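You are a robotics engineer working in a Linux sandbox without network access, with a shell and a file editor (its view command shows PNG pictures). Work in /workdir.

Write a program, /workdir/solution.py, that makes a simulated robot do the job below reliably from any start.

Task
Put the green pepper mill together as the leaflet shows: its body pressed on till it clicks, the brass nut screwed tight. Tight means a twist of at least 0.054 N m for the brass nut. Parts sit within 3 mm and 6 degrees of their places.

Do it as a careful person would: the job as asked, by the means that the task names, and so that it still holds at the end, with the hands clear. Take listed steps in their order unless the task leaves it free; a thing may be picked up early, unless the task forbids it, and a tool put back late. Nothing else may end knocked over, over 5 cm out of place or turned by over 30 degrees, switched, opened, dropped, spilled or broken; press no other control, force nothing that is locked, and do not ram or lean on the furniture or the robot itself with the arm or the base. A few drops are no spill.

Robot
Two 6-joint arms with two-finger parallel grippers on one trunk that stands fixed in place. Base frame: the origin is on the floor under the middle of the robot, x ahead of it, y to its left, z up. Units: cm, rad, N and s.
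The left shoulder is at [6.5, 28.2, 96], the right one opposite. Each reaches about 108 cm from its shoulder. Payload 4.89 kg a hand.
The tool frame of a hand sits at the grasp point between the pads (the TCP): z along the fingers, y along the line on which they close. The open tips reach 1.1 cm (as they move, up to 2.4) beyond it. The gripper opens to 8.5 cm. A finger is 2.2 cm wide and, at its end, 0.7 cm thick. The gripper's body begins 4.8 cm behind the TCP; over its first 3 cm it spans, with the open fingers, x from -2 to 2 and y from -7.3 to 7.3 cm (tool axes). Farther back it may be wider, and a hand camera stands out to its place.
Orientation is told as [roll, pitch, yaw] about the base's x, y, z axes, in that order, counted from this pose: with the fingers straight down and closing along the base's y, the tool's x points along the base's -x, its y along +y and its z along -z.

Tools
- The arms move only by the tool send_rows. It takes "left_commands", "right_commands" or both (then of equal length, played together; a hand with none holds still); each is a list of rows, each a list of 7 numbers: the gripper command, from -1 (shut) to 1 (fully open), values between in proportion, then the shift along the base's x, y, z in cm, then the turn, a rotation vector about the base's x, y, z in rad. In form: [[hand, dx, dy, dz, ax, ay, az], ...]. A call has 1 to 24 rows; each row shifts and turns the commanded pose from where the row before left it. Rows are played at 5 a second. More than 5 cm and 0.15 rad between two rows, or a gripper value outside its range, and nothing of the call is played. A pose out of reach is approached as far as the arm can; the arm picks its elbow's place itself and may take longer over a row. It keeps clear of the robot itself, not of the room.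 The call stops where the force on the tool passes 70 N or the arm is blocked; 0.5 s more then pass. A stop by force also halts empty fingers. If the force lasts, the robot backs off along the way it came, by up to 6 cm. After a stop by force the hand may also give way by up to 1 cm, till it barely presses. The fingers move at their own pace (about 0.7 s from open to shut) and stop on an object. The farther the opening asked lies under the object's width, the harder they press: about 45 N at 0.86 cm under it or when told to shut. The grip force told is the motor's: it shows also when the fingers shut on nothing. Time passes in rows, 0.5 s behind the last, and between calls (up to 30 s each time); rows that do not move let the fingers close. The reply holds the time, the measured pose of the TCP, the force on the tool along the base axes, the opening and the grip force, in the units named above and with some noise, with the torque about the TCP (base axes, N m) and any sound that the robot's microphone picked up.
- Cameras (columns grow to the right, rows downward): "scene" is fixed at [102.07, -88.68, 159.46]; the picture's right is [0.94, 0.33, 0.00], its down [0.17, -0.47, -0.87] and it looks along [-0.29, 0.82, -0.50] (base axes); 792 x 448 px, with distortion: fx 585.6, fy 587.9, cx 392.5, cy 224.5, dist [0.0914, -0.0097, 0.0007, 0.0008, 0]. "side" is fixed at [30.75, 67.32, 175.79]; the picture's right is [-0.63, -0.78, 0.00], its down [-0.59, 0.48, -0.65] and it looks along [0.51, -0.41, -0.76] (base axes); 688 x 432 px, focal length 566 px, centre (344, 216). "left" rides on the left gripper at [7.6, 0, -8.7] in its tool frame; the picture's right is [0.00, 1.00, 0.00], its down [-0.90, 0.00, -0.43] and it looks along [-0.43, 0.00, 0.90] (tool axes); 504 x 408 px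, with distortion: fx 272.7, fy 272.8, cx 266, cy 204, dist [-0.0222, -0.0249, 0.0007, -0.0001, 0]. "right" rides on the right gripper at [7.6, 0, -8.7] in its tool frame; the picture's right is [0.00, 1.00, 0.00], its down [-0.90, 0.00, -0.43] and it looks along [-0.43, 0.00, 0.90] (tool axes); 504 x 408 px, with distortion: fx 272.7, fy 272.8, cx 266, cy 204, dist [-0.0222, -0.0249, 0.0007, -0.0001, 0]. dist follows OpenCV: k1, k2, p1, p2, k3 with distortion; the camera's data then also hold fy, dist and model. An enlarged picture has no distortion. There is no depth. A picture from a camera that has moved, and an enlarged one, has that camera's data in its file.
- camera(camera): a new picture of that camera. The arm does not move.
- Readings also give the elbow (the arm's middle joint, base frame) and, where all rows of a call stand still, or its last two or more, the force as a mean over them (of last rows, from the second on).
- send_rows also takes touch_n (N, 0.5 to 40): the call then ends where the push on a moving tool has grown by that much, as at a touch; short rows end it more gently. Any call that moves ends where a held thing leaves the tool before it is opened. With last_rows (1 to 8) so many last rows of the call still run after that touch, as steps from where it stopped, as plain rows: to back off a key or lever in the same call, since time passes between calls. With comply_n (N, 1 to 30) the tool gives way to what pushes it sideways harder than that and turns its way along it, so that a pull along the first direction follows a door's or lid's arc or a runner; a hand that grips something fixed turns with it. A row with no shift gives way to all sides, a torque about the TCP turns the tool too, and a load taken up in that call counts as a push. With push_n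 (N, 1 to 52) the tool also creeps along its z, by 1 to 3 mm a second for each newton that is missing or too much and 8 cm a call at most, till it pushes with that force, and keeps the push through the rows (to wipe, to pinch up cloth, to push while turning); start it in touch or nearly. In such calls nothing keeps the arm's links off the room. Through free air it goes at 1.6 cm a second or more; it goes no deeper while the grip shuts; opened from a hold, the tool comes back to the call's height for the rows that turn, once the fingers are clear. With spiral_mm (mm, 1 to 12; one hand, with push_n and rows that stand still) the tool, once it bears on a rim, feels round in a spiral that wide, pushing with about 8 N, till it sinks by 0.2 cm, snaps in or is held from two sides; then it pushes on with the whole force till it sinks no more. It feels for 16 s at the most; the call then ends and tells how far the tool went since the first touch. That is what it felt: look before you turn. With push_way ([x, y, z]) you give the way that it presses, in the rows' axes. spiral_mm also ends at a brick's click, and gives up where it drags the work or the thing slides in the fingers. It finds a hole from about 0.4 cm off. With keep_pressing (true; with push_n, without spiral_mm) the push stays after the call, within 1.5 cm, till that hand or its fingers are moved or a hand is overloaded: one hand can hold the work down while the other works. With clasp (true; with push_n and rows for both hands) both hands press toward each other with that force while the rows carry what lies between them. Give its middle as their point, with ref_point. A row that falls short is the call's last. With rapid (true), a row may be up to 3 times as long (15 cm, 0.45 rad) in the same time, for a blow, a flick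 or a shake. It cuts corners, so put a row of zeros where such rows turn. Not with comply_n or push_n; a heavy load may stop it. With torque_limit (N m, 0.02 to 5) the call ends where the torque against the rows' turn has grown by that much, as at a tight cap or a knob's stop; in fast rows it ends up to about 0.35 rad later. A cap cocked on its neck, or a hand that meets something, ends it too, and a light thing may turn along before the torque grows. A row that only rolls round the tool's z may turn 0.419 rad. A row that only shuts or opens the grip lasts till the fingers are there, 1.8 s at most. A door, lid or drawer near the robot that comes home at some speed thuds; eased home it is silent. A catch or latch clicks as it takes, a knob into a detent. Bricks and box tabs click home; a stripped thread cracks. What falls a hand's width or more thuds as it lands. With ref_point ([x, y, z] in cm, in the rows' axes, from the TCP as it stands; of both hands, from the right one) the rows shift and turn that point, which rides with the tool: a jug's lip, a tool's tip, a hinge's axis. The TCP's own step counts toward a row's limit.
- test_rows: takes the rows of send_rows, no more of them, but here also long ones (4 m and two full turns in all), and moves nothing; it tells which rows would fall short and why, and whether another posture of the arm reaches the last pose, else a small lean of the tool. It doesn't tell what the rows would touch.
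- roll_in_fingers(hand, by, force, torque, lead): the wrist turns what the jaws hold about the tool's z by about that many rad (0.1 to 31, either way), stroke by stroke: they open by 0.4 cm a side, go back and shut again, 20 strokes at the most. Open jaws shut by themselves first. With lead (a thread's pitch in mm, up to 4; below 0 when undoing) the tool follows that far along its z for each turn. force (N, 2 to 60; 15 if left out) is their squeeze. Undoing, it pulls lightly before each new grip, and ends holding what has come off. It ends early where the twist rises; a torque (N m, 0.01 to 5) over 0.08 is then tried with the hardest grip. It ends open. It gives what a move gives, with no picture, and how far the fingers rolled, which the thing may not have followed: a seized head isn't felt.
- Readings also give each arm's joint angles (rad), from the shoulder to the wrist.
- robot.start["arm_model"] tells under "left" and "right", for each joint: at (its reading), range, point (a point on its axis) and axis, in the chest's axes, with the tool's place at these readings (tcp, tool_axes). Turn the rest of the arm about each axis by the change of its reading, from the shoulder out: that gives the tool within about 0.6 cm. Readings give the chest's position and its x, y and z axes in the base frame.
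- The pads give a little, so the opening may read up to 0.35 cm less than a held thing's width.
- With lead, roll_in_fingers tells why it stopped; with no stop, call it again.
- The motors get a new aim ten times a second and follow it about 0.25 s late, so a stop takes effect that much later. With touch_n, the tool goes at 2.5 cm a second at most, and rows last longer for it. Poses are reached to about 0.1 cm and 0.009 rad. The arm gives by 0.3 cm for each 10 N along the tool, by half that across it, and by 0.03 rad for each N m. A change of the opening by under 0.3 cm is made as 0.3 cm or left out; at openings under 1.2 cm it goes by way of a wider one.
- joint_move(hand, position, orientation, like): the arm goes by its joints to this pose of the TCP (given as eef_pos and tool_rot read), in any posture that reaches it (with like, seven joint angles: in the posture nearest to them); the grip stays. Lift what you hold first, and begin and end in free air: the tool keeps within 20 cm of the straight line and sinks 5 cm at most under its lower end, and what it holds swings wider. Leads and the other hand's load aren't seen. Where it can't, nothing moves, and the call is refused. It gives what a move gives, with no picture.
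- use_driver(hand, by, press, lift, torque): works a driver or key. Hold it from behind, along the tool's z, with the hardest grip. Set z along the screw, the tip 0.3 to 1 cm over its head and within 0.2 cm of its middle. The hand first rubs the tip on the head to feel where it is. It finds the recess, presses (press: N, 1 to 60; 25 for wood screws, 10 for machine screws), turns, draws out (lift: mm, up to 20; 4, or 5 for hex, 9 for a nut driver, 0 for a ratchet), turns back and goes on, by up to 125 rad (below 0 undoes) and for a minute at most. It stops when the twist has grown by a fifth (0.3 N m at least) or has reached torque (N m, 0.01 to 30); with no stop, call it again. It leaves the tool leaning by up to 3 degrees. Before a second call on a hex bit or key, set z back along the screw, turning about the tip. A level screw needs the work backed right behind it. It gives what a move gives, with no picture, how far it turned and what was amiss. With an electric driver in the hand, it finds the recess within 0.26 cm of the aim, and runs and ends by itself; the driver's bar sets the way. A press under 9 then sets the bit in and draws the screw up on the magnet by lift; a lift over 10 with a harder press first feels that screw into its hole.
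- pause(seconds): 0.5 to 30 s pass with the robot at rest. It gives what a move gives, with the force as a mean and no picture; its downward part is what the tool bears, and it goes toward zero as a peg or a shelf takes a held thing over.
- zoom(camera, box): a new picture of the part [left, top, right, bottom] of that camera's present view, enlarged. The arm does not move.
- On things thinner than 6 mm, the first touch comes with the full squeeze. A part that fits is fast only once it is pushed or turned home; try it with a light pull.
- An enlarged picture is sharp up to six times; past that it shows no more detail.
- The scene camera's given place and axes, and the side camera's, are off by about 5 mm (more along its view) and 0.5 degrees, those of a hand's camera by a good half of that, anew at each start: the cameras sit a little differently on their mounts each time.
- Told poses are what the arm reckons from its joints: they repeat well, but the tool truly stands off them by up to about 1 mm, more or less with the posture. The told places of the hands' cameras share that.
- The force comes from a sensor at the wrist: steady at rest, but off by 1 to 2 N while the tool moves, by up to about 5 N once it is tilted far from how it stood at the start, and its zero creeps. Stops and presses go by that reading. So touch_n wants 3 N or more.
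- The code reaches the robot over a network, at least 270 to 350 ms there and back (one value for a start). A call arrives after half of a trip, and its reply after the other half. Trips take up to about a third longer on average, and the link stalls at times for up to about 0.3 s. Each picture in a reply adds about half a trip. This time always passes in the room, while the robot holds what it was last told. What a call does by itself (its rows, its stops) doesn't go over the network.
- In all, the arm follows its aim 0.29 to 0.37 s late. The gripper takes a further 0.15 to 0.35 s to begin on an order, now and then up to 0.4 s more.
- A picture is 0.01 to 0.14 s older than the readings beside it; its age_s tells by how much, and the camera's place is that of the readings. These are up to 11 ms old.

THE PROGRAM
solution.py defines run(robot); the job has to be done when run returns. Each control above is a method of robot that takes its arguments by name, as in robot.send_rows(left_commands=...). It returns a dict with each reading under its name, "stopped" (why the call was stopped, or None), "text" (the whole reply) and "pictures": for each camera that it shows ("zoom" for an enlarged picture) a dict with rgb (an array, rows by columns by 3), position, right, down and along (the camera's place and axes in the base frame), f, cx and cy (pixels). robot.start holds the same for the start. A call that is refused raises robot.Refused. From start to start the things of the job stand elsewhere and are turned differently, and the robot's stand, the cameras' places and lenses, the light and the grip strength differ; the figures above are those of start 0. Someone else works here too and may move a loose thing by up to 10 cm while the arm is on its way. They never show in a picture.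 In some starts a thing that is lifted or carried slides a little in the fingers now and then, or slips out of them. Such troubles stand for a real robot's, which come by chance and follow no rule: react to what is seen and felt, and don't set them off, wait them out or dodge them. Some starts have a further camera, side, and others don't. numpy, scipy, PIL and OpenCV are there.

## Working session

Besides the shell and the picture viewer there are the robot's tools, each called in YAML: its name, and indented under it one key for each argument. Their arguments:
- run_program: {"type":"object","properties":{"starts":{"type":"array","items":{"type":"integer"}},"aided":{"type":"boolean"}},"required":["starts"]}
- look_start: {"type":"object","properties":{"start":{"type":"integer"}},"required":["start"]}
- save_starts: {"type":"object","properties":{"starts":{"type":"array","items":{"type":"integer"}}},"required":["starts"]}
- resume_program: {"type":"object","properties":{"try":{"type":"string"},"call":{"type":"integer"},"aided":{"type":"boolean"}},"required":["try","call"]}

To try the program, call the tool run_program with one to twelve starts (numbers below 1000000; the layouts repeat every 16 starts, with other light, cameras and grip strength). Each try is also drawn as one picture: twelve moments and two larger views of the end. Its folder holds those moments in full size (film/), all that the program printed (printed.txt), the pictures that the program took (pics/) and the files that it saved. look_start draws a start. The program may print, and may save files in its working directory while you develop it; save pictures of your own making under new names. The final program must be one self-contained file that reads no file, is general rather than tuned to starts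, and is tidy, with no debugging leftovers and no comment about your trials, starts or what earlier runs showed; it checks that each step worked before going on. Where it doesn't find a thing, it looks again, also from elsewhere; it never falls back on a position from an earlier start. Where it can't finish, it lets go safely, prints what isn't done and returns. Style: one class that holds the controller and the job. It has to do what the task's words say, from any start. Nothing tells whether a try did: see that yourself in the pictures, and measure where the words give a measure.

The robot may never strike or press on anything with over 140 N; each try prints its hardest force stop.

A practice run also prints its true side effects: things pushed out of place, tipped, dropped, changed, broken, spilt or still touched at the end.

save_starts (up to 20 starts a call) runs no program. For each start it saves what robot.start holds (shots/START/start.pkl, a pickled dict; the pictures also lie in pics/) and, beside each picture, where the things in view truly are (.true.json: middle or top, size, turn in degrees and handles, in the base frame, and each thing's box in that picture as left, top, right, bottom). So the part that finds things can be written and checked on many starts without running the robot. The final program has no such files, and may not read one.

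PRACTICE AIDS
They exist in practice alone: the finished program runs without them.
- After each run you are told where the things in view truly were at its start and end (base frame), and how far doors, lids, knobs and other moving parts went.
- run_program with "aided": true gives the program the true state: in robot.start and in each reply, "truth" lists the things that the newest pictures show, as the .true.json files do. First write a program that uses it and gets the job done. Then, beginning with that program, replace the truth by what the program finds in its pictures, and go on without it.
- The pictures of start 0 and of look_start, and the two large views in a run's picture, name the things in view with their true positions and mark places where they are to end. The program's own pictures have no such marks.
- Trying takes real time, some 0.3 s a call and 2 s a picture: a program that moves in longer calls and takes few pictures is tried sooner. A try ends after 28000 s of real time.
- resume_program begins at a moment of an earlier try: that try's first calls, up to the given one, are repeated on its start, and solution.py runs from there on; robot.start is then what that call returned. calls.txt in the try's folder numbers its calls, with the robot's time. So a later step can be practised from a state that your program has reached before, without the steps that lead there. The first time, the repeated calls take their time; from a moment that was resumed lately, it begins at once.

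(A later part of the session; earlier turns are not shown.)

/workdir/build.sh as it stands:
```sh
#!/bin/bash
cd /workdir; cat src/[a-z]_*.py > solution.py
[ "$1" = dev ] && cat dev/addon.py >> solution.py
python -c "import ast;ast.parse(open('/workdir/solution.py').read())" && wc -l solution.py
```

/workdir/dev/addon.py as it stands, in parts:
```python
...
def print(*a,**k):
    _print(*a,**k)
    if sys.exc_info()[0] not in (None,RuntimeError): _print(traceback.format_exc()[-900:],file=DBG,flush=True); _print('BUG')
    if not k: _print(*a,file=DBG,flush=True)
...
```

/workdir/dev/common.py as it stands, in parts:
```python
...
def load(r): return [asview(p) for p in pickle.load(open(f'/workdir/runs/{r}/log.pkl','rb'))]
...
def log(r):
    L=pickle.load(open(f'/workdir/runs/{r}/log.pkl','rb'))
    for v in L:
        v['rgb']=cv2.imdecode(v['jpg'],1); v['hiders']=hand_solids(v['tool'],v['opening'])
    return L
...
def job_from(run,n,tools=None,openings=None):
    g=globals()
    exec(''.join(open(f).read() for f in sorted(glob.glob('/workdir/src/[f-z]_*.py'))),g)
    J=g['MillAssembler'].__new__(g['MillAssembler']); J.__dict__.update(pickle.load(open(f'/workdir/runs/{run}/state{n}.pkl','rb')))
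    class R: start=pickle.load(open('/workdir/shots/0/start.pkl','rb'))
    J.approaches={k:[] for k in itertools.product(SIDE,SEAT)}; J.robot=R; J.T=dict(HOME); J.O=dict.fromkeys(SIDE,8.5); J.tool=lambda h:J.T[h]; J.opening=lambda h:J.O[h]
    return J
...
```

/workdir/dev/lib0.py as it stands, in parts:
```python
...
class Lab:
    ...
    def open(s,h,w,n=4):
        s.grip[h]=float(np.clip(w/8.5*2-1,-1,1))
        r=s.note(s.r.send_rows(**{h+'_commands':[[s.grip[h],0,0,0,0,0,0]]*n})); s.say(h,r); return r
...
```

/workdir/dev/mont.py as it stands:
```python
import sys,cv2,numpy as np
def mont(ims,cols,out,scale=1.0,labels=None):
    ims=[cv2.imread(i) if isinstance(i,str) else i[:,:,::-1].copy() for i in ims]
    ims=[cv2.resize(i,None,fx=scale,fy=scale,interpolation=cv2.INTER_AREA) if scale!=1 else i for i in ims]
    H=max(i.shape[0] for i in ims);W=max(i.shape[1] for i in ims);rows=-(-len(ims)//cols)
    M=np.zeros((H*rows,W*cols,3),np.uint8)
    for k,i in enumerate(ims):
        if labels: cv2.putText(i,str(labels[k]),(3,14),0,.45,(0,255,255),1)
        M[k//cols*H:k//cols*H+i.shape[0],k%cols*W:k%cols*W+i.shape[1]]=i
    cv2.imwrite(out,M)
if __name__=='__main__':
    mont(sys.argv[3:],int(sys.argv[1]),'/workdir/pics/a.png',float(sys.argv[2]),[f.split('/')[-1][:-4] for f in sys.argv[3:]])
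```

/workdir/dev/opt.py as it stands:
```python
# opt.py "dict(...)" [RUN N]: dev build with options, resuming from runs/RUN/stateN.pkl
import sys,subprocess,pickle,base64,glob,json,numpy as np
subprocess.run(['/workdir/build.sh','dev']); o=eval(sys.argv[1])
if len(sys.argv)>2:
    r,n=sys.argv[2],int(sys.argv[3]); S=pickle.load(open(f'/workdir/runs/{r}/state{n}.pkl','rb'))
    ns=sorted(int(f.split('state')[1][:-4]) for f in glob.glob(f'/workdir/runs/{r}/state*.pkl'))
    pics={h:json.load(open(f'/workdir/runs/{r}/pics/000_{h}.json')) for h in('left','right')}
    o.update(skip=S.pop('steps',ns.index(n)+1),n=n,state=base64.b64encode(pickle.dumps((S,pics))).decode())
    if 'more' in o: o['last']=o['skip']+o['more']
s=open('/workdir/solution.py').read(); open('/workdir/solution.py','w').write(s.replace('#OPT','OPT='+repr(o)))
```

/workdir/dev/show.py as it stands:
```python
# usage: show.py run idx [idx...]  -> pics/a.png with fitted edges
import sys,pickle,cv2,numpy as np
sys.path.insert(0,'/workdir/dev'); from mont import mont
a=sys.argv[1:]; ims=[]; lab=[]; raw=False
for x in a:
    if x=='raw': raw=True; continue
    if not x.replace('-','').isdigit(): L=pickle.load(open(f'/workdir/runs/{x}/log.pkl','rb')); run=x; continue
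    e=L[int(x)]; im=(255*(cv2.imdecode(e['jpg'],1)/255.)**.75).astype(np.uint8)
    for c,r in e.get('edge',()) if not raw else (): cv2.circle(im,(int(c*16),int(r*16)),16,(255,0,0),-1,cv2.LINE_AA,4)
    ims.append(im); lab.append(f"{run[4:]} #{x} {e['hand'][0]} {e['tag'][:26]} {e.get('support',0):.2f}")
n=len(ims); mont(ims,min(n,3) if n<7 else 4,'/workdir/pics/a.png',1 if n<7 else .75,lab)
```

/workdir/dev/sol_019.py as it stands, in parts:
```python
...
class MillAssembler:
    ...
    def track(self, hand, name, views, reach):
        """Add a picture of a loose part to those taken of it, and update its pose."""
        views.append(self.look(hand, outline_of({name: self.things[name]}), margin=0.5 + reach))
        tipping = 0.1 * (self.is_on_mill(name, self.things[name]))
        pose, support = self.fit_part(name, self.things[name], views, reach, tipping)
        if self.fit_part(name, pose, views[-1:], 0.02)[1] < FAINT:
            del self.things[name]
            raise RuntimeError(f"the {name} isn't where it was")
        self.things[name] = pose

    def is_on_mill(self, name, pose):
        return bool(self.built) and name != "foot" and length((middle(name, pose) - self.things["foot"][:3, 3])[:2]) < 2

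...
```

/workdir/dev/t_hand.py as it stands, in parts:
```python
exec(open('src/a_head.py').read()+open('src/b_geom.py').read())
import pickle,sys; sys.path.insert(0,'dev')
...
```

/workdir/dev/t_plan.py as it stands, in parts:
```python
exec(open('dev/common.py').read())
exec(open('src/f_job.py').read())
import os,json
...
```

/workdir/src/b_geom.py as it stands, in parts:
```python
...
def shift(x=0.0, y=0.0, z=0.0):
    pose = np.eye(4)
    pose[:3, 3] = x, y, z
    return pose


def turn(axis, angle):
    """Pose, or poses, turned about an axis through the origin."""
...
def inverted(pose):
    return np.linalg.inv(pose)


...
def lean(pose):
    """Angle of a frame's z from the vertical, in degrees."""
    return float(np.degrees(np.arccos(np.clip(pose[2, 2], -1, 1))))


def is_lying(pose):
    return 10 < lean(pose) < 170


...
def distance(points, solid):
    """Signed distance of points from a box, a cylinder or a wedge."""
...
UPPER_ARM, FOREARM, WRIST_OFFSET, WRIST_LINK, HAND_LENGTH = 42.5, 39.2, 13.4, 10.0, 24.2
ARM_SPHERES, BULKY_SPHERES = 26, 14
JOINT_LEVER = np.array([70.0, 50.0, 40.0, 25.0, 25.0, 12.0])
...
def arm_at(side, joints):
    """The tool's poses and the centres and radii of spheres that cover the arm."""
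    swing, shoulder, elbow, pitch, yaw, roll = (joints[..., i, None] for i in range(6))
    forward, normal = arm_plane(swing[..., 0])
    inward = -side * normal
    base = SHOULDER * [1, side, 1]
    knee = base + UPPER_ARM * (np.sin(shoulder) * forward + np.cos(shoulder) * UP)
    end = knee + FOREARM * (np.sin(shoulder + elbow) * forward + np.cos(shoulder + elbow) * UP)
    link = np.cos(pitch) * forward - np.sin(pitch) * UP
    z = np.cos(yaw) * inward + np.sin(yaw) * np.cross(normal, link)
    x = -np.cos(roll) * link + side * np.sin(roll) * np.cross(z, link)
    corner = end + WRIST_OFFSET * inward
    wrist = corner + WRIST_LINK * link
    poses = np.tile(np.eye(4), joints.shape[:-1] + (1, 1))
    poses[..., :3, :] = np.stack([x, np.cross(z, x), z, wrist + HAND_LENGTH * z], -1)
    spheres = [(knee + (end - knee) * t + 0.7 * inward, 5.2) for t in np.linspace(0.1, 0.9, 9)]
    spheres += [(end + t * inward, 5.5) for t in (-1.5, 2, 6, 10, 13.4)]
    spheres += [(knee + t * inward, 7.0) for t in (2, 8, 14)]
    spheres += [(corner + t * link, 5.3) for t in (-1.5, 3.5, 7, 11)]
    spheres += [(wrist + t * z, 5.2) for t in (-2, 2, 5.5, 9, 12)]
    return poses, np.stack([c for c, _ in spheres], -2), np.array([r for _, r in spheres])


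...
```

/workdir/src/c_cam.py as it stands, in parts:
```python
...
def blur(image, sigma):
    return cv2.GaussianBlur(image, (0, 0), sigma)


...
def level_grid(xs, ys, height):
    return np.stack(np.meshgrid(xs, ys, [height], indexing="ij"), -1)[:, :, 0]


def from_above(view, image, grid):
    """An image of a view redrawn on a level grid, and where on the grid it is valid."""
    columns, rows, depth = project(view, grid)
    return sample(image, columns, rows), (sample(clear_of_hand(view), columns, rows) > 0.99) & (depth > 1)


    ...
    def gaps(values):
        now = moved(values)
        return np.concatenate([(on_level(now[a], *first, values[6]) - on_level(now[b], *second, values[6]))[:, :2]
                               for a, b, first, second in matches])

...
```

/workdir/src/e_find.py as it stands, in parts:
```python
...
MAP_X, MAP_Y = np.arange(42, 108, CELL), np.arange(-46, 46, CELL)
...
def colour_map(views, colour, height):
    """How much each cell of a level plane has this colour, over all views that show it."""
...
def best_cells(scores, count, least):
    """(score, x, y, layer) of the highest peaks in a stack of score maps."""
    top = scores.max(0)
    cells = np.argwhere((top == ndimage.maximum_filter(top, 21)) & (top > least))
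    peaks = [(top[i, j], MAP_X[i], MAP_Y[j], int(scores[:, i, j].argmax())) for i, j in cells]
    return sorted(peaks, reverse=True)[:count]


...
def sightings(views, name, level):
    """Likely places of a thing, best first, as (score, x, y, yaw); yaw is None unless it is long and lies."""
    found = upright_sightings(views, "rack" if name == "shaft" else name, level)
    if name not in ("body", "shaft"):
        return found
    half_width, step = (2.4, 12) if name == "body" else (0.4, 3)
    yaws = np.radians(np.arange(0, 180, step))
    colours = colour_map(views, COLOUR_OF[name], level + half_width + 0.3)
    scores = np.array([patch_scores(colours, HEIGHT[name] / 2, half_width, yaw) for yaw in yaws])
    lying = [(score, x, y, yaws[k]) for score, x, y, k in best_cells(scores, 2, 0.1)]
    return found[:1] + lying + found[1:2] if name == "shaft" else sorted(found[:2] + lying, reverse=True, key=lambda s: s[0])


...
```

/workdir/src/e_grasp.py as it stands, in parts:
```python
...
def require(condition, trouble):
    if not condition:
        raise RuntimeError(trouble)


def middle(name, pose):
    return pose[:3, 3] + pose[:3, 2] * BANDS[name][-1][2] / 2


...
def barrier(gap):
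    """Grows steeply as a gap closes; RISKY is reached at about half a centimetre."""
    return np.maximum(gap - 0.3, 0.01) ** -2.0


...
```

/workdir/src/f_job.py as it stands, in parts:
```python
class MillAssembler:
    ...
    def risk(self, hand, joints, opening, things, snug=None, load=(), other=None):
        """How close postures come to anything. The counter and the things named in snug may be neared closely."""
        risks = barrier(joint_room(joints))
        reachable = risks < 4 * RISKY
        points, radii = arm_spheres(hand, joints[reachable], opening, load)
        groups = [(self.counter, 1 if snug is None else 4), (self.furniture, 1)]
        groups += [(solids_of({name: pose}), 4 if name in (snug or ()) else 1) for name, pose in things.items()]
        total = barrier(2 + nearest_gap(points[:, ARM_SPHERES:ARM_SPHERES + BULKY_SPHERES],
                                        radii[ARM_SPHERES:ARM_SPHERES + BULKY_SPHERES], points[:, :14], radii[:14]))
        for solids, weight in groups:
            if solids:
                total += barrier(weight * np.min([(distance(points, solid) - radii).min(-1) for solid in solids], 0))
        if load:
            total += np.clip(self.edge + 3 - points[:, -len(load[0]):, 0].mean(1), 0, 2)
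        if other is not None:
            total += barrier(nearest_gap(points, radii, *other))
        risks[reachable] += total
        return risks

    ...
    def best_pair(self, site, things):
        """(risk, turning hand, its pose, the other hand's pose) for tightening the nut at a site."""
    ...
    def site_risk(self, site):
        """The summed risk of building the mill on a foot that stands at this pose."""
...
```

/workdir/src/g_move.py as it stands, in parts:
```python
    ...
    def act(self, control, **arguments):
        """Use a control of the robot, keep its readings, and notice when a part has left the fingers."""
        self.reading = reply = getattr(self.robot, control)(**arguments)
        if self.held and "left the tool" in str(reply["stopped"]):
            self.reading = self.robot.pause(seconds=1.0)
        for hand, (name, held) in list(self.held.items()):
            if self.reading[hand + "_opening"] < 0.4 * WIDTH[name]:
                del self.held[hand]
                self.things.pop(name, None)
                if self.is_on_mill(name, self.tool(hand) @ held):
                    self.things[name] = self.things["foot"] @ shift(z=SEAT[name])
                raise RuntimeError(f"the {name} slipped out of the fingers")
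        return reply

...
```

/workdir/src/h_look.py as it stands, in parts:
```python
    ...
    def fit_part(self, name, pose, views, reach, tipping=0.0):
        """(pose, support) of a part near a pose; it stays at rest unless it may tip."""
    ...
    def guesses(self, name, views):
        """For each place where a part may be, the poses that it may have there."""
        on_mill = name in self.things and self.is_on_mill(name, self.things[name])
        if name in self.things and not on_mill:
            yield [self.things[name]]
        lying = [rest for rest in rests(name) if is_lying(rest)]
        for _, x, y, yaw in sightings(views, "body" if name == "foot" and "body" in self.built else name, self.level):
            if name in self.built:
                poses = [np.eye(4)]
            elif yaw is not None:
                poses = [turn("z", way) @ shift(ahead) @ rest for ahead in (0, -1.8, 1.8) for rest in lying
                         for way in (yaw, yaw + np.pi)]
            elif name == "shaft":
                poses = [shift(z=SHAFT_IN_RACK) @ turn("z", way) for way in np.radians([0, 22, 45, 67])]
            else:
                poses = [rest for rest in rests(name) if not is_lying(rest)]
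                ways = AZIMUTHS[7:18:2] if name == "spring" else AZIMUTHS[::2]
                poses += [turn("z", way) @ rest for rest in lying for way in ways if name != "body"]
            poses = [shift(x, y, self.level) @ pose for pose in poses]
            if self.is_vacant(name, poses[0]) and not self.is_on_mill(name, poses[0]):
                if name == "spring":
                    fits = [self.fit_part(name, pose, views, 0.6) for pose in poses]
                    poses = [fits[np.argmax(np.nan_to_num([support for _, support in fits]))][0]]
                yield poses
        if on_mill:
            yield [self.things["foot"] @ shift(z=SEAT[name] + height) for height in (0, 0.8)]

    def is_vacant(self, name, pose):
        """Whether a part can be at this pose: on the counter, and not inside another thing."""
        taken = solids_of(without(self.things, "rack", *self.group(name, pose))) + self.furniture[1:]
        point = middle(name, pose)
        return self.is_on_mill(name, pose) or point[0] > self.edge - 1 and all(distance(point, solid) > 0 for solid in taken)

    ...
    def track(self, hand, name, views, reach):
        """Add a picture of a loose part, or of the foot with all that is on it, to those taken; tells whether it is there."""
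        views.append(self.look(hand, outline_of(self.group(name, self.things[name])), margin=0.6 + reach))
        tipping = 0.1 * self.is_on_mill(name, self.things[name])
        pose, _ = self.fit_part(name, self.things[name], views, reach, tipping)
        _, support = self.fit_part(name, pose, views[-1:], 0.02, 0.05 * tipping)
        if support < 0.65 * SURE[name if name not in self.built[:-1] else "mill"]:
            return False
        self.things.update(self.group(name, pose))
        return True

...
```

```bash
cd /workdir && cat > /tmp/ev.py <<'E'
exec(open('/workdir/dev/common.py').read())
import os
R={}
for r in sorted(glob.glob('/workdir/runs/03[0-9]_start*')+glob.glob('/workdir/runs/02[67]_start*')):
    ns=sorted(int(f.split('state')[1][:-4]) for f in glob.glob(r+'/state*.pkl'))
    if len(ns)>=10: R[int(r.split('start')[1])%16]=(os.path.basename(r),ns)
for k in sorted(R):
    r,ns=R[k]; J=job_from(r,ns[1]); site=shift(*J.things['foot'][:3,3]); tot=J.site_risk(site)
    J=job_from(r,ns[-3]); site=shift(*J.things['foot'][:3,3]); p=J.best_pair(site,J.things)
    print(k,r,site[:2,3].round(0),f'edge {J.edge} site {tot:.1f} pair {p[0]:.1f}',p[1],p[1] and round(180-lean(p[3])),flush=True)
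E
python /tmp/ev.py > /tmp/ev0.txt; python - <<'E'
import sys; sys.path.insert(0,'dev'); from sub import sub
sub('src/b_geom.py',("ARM_SPHERES, BULKY_SPHERES = 26, 14","ARM_SPHERES, BULKY_SPHERES = 27, 14"),
("""    spheres += [(wrist + t * z, 5.2) for t in (-2, 2, 5.5, 9, 12)]
""","""    spheres += [(wrist + t * z, 5.2) for t in (-2, 2, 5.5, 9, 12)] + [(knee + 1.07 * (end - knee), 5.4)]
"""))
sub('src/f_job.py',("""                total += barrier(weight * np.min([(distance(points, solid) - radii).min(-1) for solid in solids], 0))
""","""                gaps = np.min([distance(points, solid) - radii for solid in solids], 0)
                total += barrier(np.minimum(gaps[:, :ARM_SPHERES].min(1), weight * gaps[:, ARM_SPHERES:].min(1)))
"""),
("The counter and the things named in snug may be neared closely.","The hand may near the counter and the things named in snug closely."))
sub('src/g_move.py',("""        if self.held and "left the tool" in""","""        require("blocked" not in str(reply["stopped"]), "an arm was blocked")
        if self.held and "left the tool" in"""))
E
python /tmp/ev.py > /tmp/ev1.txt; paste -d'|' /tmp/ev0.txt <(cut -d']' -f2 /tmp/ev1.txt | cut -d' ' -f4-)
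```

```text
0 026_start0 [73. 12.] edge 67.25 site 15.0 pair 0.3 left 85|site 15.6 pair 0.5 left 85
1 033_start49 [71.  0.] edge 52.75 site 12.9 pair 0.4 left 85|site 14.1 pair 0.8 left 75
2 033_start50 [70. 23.] edge 62.5 site 14.3 pair 0.4 left 85|site 15.2 pair 0.7 left 85
3 031_start35 [ 81. -19.] edge 62.5 site 20.8 pair 0.6 right 85|site 24.6 pair 0.9 right 75
4 032_start4 [74. -3.] edge 67.5 site 17.9 pair 0.4 right 85|site 18.4 pair 0.5 right 85
5 027_start5 [75. -9.] edge 53.0 site 18.6 pair 0.7 right 85|site 19.5 pair 1.0 right 75
6 032_start38 [72.  0.] edge 57.5 site 17.9 pair 0.4 left 85|site 19.1 pair 0.8 left 75
7 032_start39 [ 78. -15.] edge 57.75 site 13.0 pair 0.4 right 85|site 14.1 pair 0.8 right 75
8 032_start40 [72. -1.] edge 53.0 site 13.9 pair 0.5 left 85|site 14.9 pair 0.9 right 75
9 031_start41 [ 66. -10.] edge 53.0 site 12.1 pair 0.3 right 85|site 13.5 pair 0.8 right 75
10 031_start42 [64. -4.] edge 57.75 site 12.1 pair 0.3 left 85|site 12.6 pair 0.4 left 85
11 032_start43 [72. -1.] edge 67.25 site 15.5 pair 0.4 right 85|site 16.1 pair 0.5 right 85
12 030_start12 [74.  4.] edge 67.5 site 13.0 pair 0.3 left 85|site 13.5 pair 0.5 left 85
13 032_start45 [ 68. -13.] edge 62.5 site 16.7 pair 0.3 right 85|site 18.0 pair 0.5 right 85
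14 032_start14 [72. -4.] edge 67.25 site 18.8 pair 0.3 right 85|site 19.3 pair 0.4 right 85
15 030_start15 [78. -9.] edge 57.5 site 22.3 pair 0.9 right 85|site 23.3 pair 1.3 right 75
```

```bash
cd /workdir && for s in 48 56 58; do echo == $s; grep -A40 "TEST DROP" runs/033_start$s/dbg.txt | grep -E "DROP|ring" | head -12 | sed 's/  */ /g' | cut -c1-120; done
```

```text
== 48
Trouble: TEST DROP.
[124|221] identify ring True #51+1 [0.9 0.41 0.17] err[-0.16 0.04 0.13] lean 90/90
[126|221] identify spring True #53+1 [0.87 0.86] err[-0.25 0.17 0.07] lean 0/0
[126|221] pick ring left tilt 90 world 0 [84.14 9.43 92.97]
 track ring #54 [0.56 0.56] err[-0.03 -0.04 0.07] lean 90/90
 track ring #55 [0.52 0.53] err[-0.04 -0.05 0.08] lean 90/90
 track ring #56 [0.45 0.43] err[-0.05 -0.06 0.05] lean 90/90
 track ring #61 [0.51 0.51] err[-0.03 0.01 0.07] lean 90/90
[153|274] pick ring right tilt 50 world 40 [84.57 7.58 92.87]
 track ring #62 [0.48 0.48] err[-0.02 0.08 0. ] lean 90/90
 track ring #63 [0.44 0.45] err[-0.06 0.06 0.06] lean 90/90
 track ring #64 [0.46 0.55] err[-0.06 0.05 0.04] lean 90/90
== 56
Trouble: TEST DROP.
[98|192] identify ring True #44+1 [0.63 0.63 0.18] err[ 0. 0.15 -0.02] lean 90/90
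[100|192] identify spring True #46+1 [0.93 0.93] err[-0.12 0.18 0.03] lean 0/0
[100|192] pick ring right tilt 90 world 0 [61.2 -3.75 92.82]
 track ring #47 [0.58 0.58] err[ 0.07 0.17 -0.03] lean 90/90
 track ring #48 [0.52 0.51] err[0.04 0.17 0.01] lean 90/90
 track ring #49 [0.5 0.48] err[0.03 0.17 0.01] lean 90/90
 track ring #54 [0.52 0.52] err[ 0.04 0.22 -0.04] lean 90/90
[123|236] pick ring right tilt 50 world 40 [ 63.68 -17.5 92.85]
 track ring #55 [0.51 0.51] err[ 0.07 0.24 -0.05] lean 90/90
 track ring #56 [0.45 0.44] err[0.02 0.23 0.02] lean 90/90
 track ring #57 [0.48 0.65] err[0.05 0.23 0.01] lean 90/90
== 58
Trouble: TEST DROP.
[108|229] identify ring True #46+1 [0.62 0.62 0.18] err[-0.29 -0.06 0.1 ] lean 90/90
[110|229] identify spring True #48+1 [0.98 0.98] err[-0.27 -0.12 0.07] lean 0/0
[110|229] pick ring right tilt 90 world 0 [ 67.31 -11.06 92.93]
 track ring #49 [0.74 0.74] err[-0.16 0.04 0.07] lean 90/90
 track ring #50 [0.61 0.52] err[-0.19 0.05 -0. ] lean 90/90
 track ring #51 [0.54 0.45] err[-0.18 0.05 -0. ] lean 90/90
 track ring #56 [0.51 0.51] err[-0.13 0.03 -0.02] lean 90/90
[134|272] pick ring right tilt 50 world 40 [ 74.77 -11.54 92.88]
 track ring #57 [0.54 0.54] err[-0.2 0.01 -0.03] lean 90/90
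 track ring #58 [0.47 0.46] err[-0.16 -0. 0.02] lean 90/90
 track ring #59 [0.45 0.5 ] err[-0.15 0. 0.02] lean 90/90
```

```bash
cd /workdir && python dev/show.py 033_start48 51 54 61 62 033_start56 44 47 033_start58 46 49
```

```text
(no output)
```

View /workdir/pics/a.png

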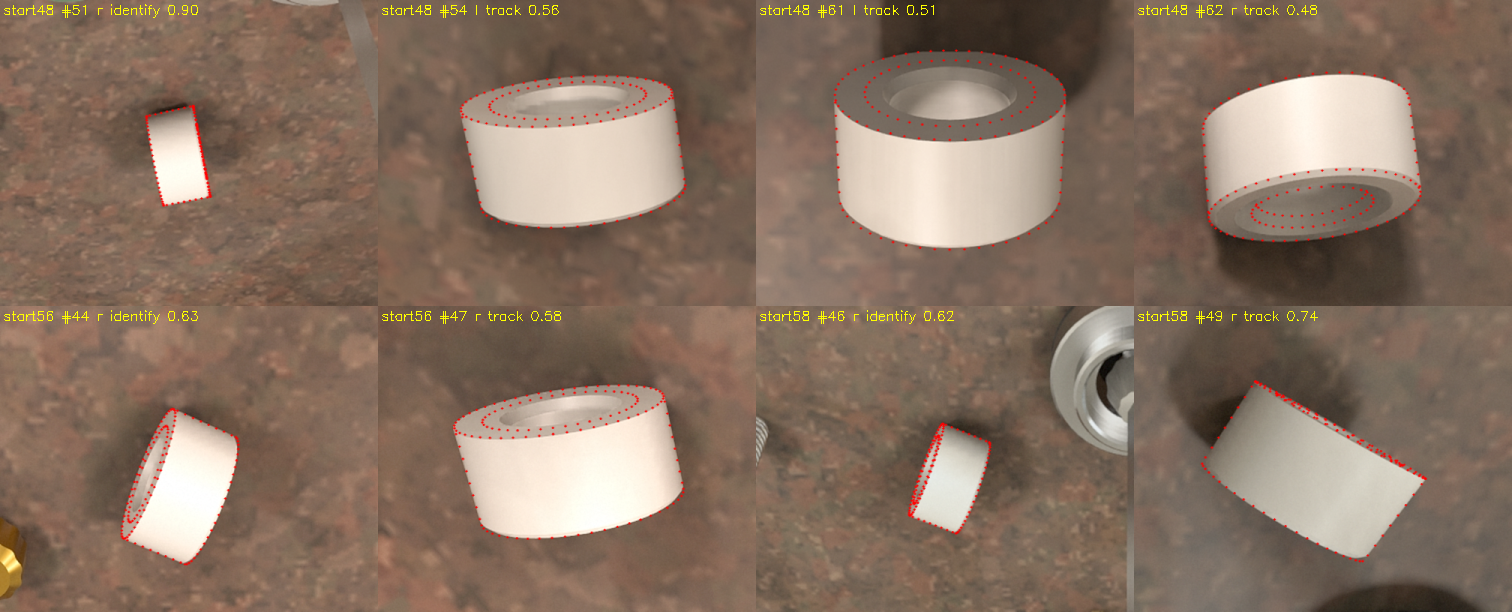

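```bash
cd /workdir && cat > /tmp/a.py <<'E'
exec(open('/workdir/dev/common.py').read())
for r,groups in (('033_start48',[(54,55,56),(61,),(62,63)]),('033_start56',[(47,48,49),(54,),(55,56)]),('033_start58',[(49,50,51),(56,),(57,58)])):
    L=log(r); J=job_from(r,sorted(int(f.split('state')[1][:-4]) for f in glob.glob(f'runs/{r}/state*.pkl'))[0])
    for g in groups:
        o=[]
        for k in range(1,len(g)+1):
            J.things=L[g[k-1]]['things']; J.built=L[g[0]]['built']; J.held={}; p=J.things['ring']; V=[L[i] for i in g[:k]]
            a,s=J.fit_part('ring',p,V,.3); c=middle('ring',a)
            b,s2=J.fit_part('ring',shift(*c)@turn('z',np.pi)@shift(*-c)@a,V,.3); o.append(f'{s:.2f}/{s2:.2f}')
        print(r,g,o)
E
python /tmp/a.py; grep -A22 "TEST DROP" runs/033_start54/dbg.txt | sed 's/  */ /g' | cut -c1-120 | grep -v True | head -14; python dev/show.py 033_start54 $(python - <<'E'
import pickle
L=pickle.load(open('/workdir/runs/033_start54/log.pkl','rb'))
print(*[i for i in range(24,42) if L[i]['tag'] in('identify',)][:6])
E
)
```

```text
033_start48 (54, 55, 56) ['0.56/0.71', '0.52/0.69', '0.45/0.66']
033_start48 (61,) ['0.51/0.75']
033_start48 (62, 63) ['0.48/0.69', '0.44/0.70']
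033_start56 (47, 48, 49) ['0.58/0.74', '0.52/0.69', '0.50/0.70']
033_start56 (54,) ['0.52/0.80']
033_start56 (55, 56) ['0.51/0.82', '0.45/0.73']
033_start58 (49, 50, 51) ['0.74/0.76', '0.61/0.69', '0.54/0.64']
033_start58 (56,) ['0.51/0.70']
033_start58 (57, 58) ['0.54/0.73', '0.47/0.60']
Trouble: TEST DROP.
[68|142] identify shaft False #29+2 [0.1 0.08 0.08] true [61.0, -1.7, 90.3]
[89|177] identify shaft False #43+1 [0.08 0.08 0.08] true [61.0, -1.7, 90.3]
Trouble: the shaft can't be seen.
[103|202] identify shaft False #49+2 [0.24 0.23 0.23] true [61.0, -1.7, 90.3]
[124|238] identify shaft False #63+1 [0.09 0.09 0.09] true [61.0, -1.7, 90.3]
Trouble: the shaft can't be seen.
[139|268] identify shaft False #69+2 [0.1 0.08 0.08] true [61.0, -1.7, 90.3]
```

View /workdir/pics/a.png

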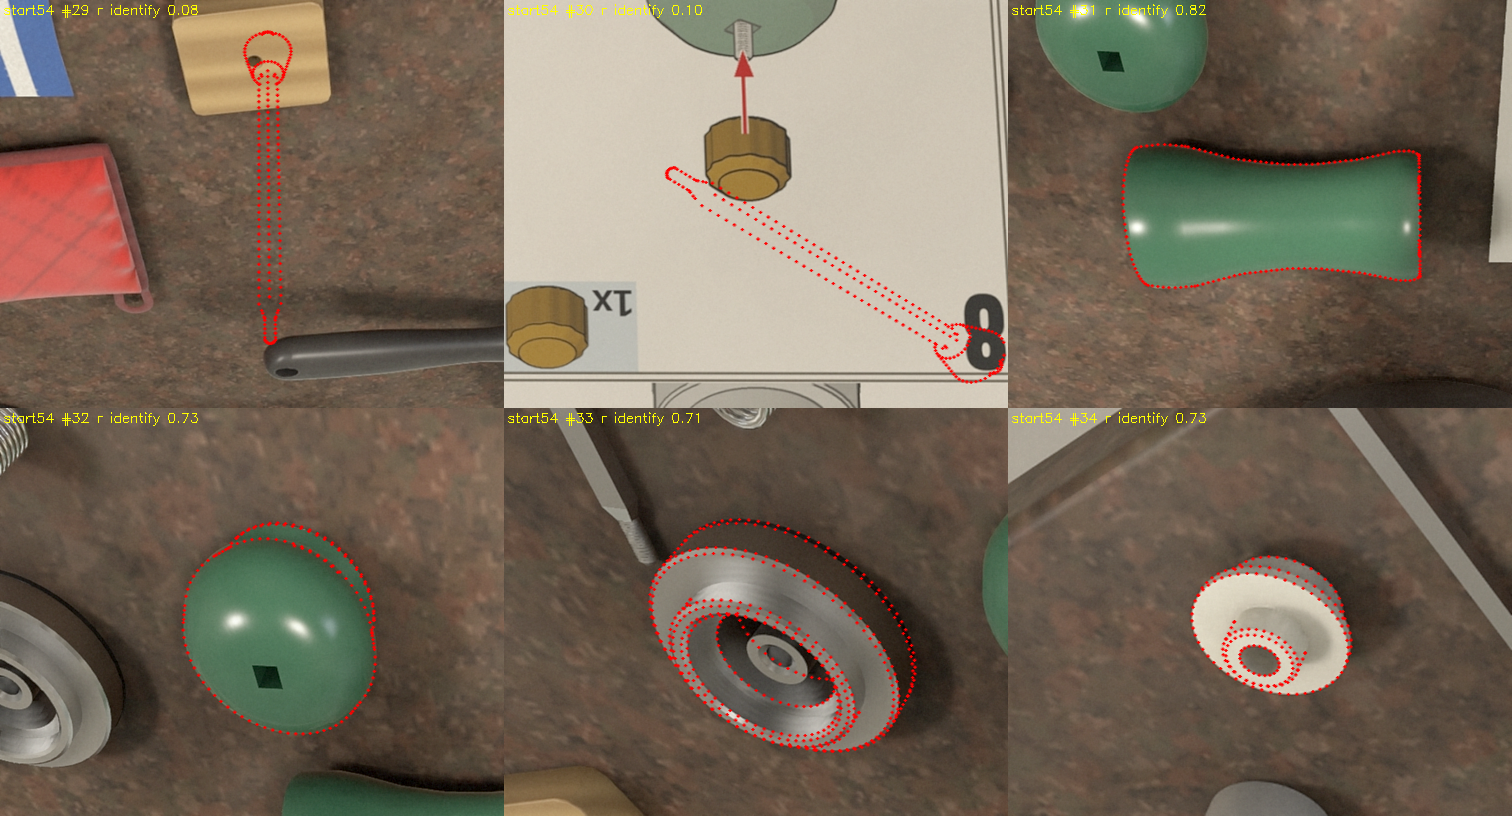

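```bash
cd /workdir && cat > /tmp/a.py <<'E'
exec(open('/workdir/dev/common.py').read())
L=log('033_start54'); J=job_from('033_start54',sorted(int(f.split('state')[1][:-4]) for f in glob.glob('runs/033_start54/state*.pkl'))[0])
print([(i,v['tag'][:4]) for i,v in enumerate(L[20:50],20)])
V=L[24:29]
print(L[33]['truth']['shaft'])
print(np.array([s[:3]+(s[3] if s[3] is not None else -1,) for s in sightings(V,'shaft',J.level)]))
c=colour_map(V,'steel',J.level+.7)
rgb=np.sum([from_above(v,v['rgb'].astype(np.float32),level_grid(MAP_X,MAP_Y,J.level+.5))[0]*from_above(v,v['rgb'].astype(np.float32),level_grid(MAP_X,MAP_Y,J.level+.5))[1][...,None] for v in V],0)/np.maximum(np.sum([from_above(v,v['rgb'],level_grid(MAP_X,MAP_Y,J.level+.5))[1] for v in V],0),1)[...,None]
mont([cv2.resize(x[::-1,::-1],None,fx=2,fy=2) for x in (rgb.astype(np.uint8),np.dstack([(255*c).astype(np.uint8)]*3))],2,'/workdir/pics/a.png',1,['rgb','steel'])
E
python /tmp/a.py
```

```text
[(20, 'trac'), (21, 'trac'), (22, 'trac'), (23, 'hold'), (24, 'over'), (25, 'over'), (26, 'over'), (27, 'over'), (28, 'over'), (29, 'iden'), (30, 'iden'), (31, 'iden'), (32, 'iden'), (33, 'iden'), (34, 'iden'), (35, 'iden'), (36, 'iden'), (37, 'iden'), (38, 'over'), (39, 'over'), (40, 'over'), (41, 'over'), (42, 'over'), (43, 'iden'), (44, 'over'), (45, 'over'), (46, 'over'), (47, 'over'), (48, 'over'), (49, 'iden')]
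{'name': 'mill shaft', 'centre': [61.0, -1.7, 90.3], 'size': [2.3, 2.3, 18.0], 'yaw': -97.0, 'tilt': 90, 'foot_top_z': [89.1, 91.4], 'n': 71}
[[  0.69  80.   -11.75  -1.  ]
 [  0.36 107.5   19.75   1.57]
 [  0.35  84.    37.     1.05]
 [  0.35 102.25  43.25  -1.  ]]
```

View /workdir/pics/a.png

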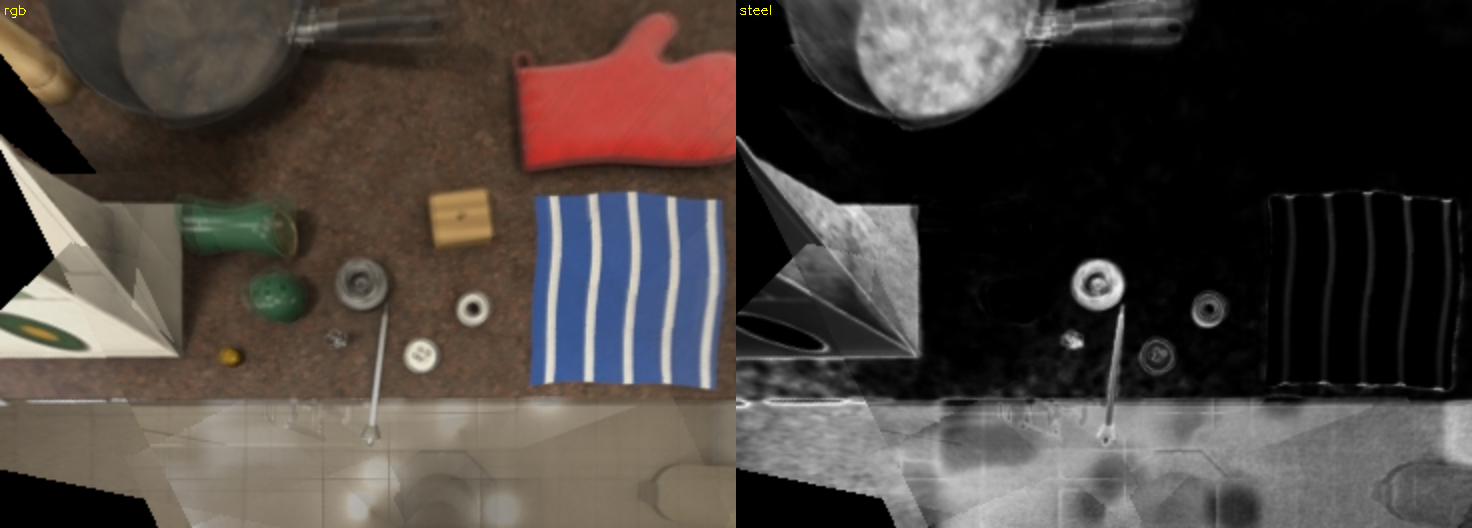

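```bash
cd /workdir && grep -H "slipped out" runs/*/dbg.txt | sed 's/runs.//; s/.dbg.txt:Trouble: the//; s/slipped.*//' | tr '\n' ';'; echo; ls -d runs/02[2-9]* runs/03* | wc -l; python - <<'E'
import sys; sys.path.insert(0,'dev'); from sub import sub
sub('src/e_find.py',("best_cells(scores, 2, 0.1)]","best_cells(scores, 2 if name == \"body\" else 8, 0.1)]"))
E
cat > /tmp/a.py <<'E'
exec(open('/workdir/dev/common.py').read())
L=log('033_start54'); J=job_from('033_start54',sorted(int(f.split('state')[1][:-4]) for f in glob.glob('runs/033_start54/state*.pkl'))[0])
for V in (L[24:29],L[38:43]):
  print(np.array([s[:3]+(s[3] if s[3] is not None else -1,J.is_vacant('shaft',shift(s[1],s[2],90.5)@turn('y',1.57)@shift(z=-9))) for s in sightings(V,'shaft',J.level)]).T)
E
python /tmp/a.py
```

```text
022_start4 foot ;022_start4 foot ;026_start4 foot ;027_start4 foot ;029_start4 top ;029_start4 spring ;030_start14 top ;032_start39 guide ;033_start49 ring ;033_start56 ring ;
52
[[  0.69   0.36   0.35   0.35   0.33   0.32   0.31   0.3    0.29   0.35]
 [ 80.   107.5   84.    42.25  57.25  72.    65.    48.25  60.25 102.25]
 [-11.75  19.75  37.    11.25  37.    23.75  -1.75  36.5   -1.    43.25]
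 [ -1.     1.57   1.05   1.57   1.57   0.05   3.09   1.36   2.98  -1.  ]
 [  1.     0.     1.     0.     1.     1.     1.     0.     1.     0.  ]]
[[  0.71   0.43   0.36   0.36   0.36   0.33   0.33   0.31   0.31   0.34]
 [ 80.    44.   107.5   65.25  73.5   42.25  55.   106.25 105.75  97.25]
 [-12.   -37.5   18.5   -2.    23.5   25.   -37.25   9.    -4.25  38.75]
 [ -1.     1.36   1.57   3.04   0.     1.57   1.36   1.41   1.73  -1.  ]
 [  1.     0.     0.     1.     1.     0.     0.     0.     0.     0.  ]]
```

```bash
cd /workdir && python - <<'E'
import sys; sys.path.insert(0,'dev'); from sub import sub
sub('src/e_find.py',("""    lying = [(score, x, y, yaws[k]) for score, x, y, k in best_cells(scores, 2 if name == "body" else 8, 0.1)]
    return found[:1] + lying + found[1:2] if name == "shaft" else sorted(found[:2] + lying, reverse=True, key=lambda s: s[0])
""","""    if name == "shaft":
        scores *= 2 * blur(colour_map(views, "counter", level), 12)
    lying = [(score, x, y, yaws[k]) for score, x, y, k in best_cells(scores, 3, 0.1)]
    if name == "shaft":
        return found[:1] + lying + found[1:2]
    return sorted(found[:2] + lying[:2], reverse=True, key=lambda sighting: sighting[0])
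"""))
sub('src/h_look.py',("""        pose, _ = self.fit_part(name, self.things[name], views, reach, tipping)
        _, support""","""        pose, support = self.fit_part(name, self.things[name], views, reach, tipping)
        if is_lying(pose) and name in ("ring", "nut"):
            centre = shift(*middle(name, pose))
            end_for_end, rival = self.fit_part(name, centre @ turn("z", np.pi) @ inverted(centre) @ pose, views, reach)
            if rival > support + 0.07:
                self.things[name] = end_for_end
                return False
        _, support"""))
E
python /tmp/a.py; python dev/opt.py "dict(drops=[{'shaft':(0,11)},{'shaft':(20,11)},{'ring':(90,2.4)},{'nut':(90,1.8)},{'nut':(180,1.8)}])"
```

```text
[[  0.69   0.36   0.29   0.24   0.35]
 [ 80.    65.    71.    75.5  102.25]
 [-11.75  -1.75  -6.25  -1.    43.25]
 [ -1.     3.09   1.1    0.16  -1.  ]
 [  1.     1.     1.     1.     0.  ]]
[[  0.71   0.42   0.3    0.24   0.34]
 [ 80.    65.25  71.25  71.    97.25]
 [-12.    -2.    -6.5   23.25  38.75]
 [ -1.     3.04   1.1    0.    -1.  ]
 [  1.     1.     1.     1.     0.  ]]
1898 solution.py
```

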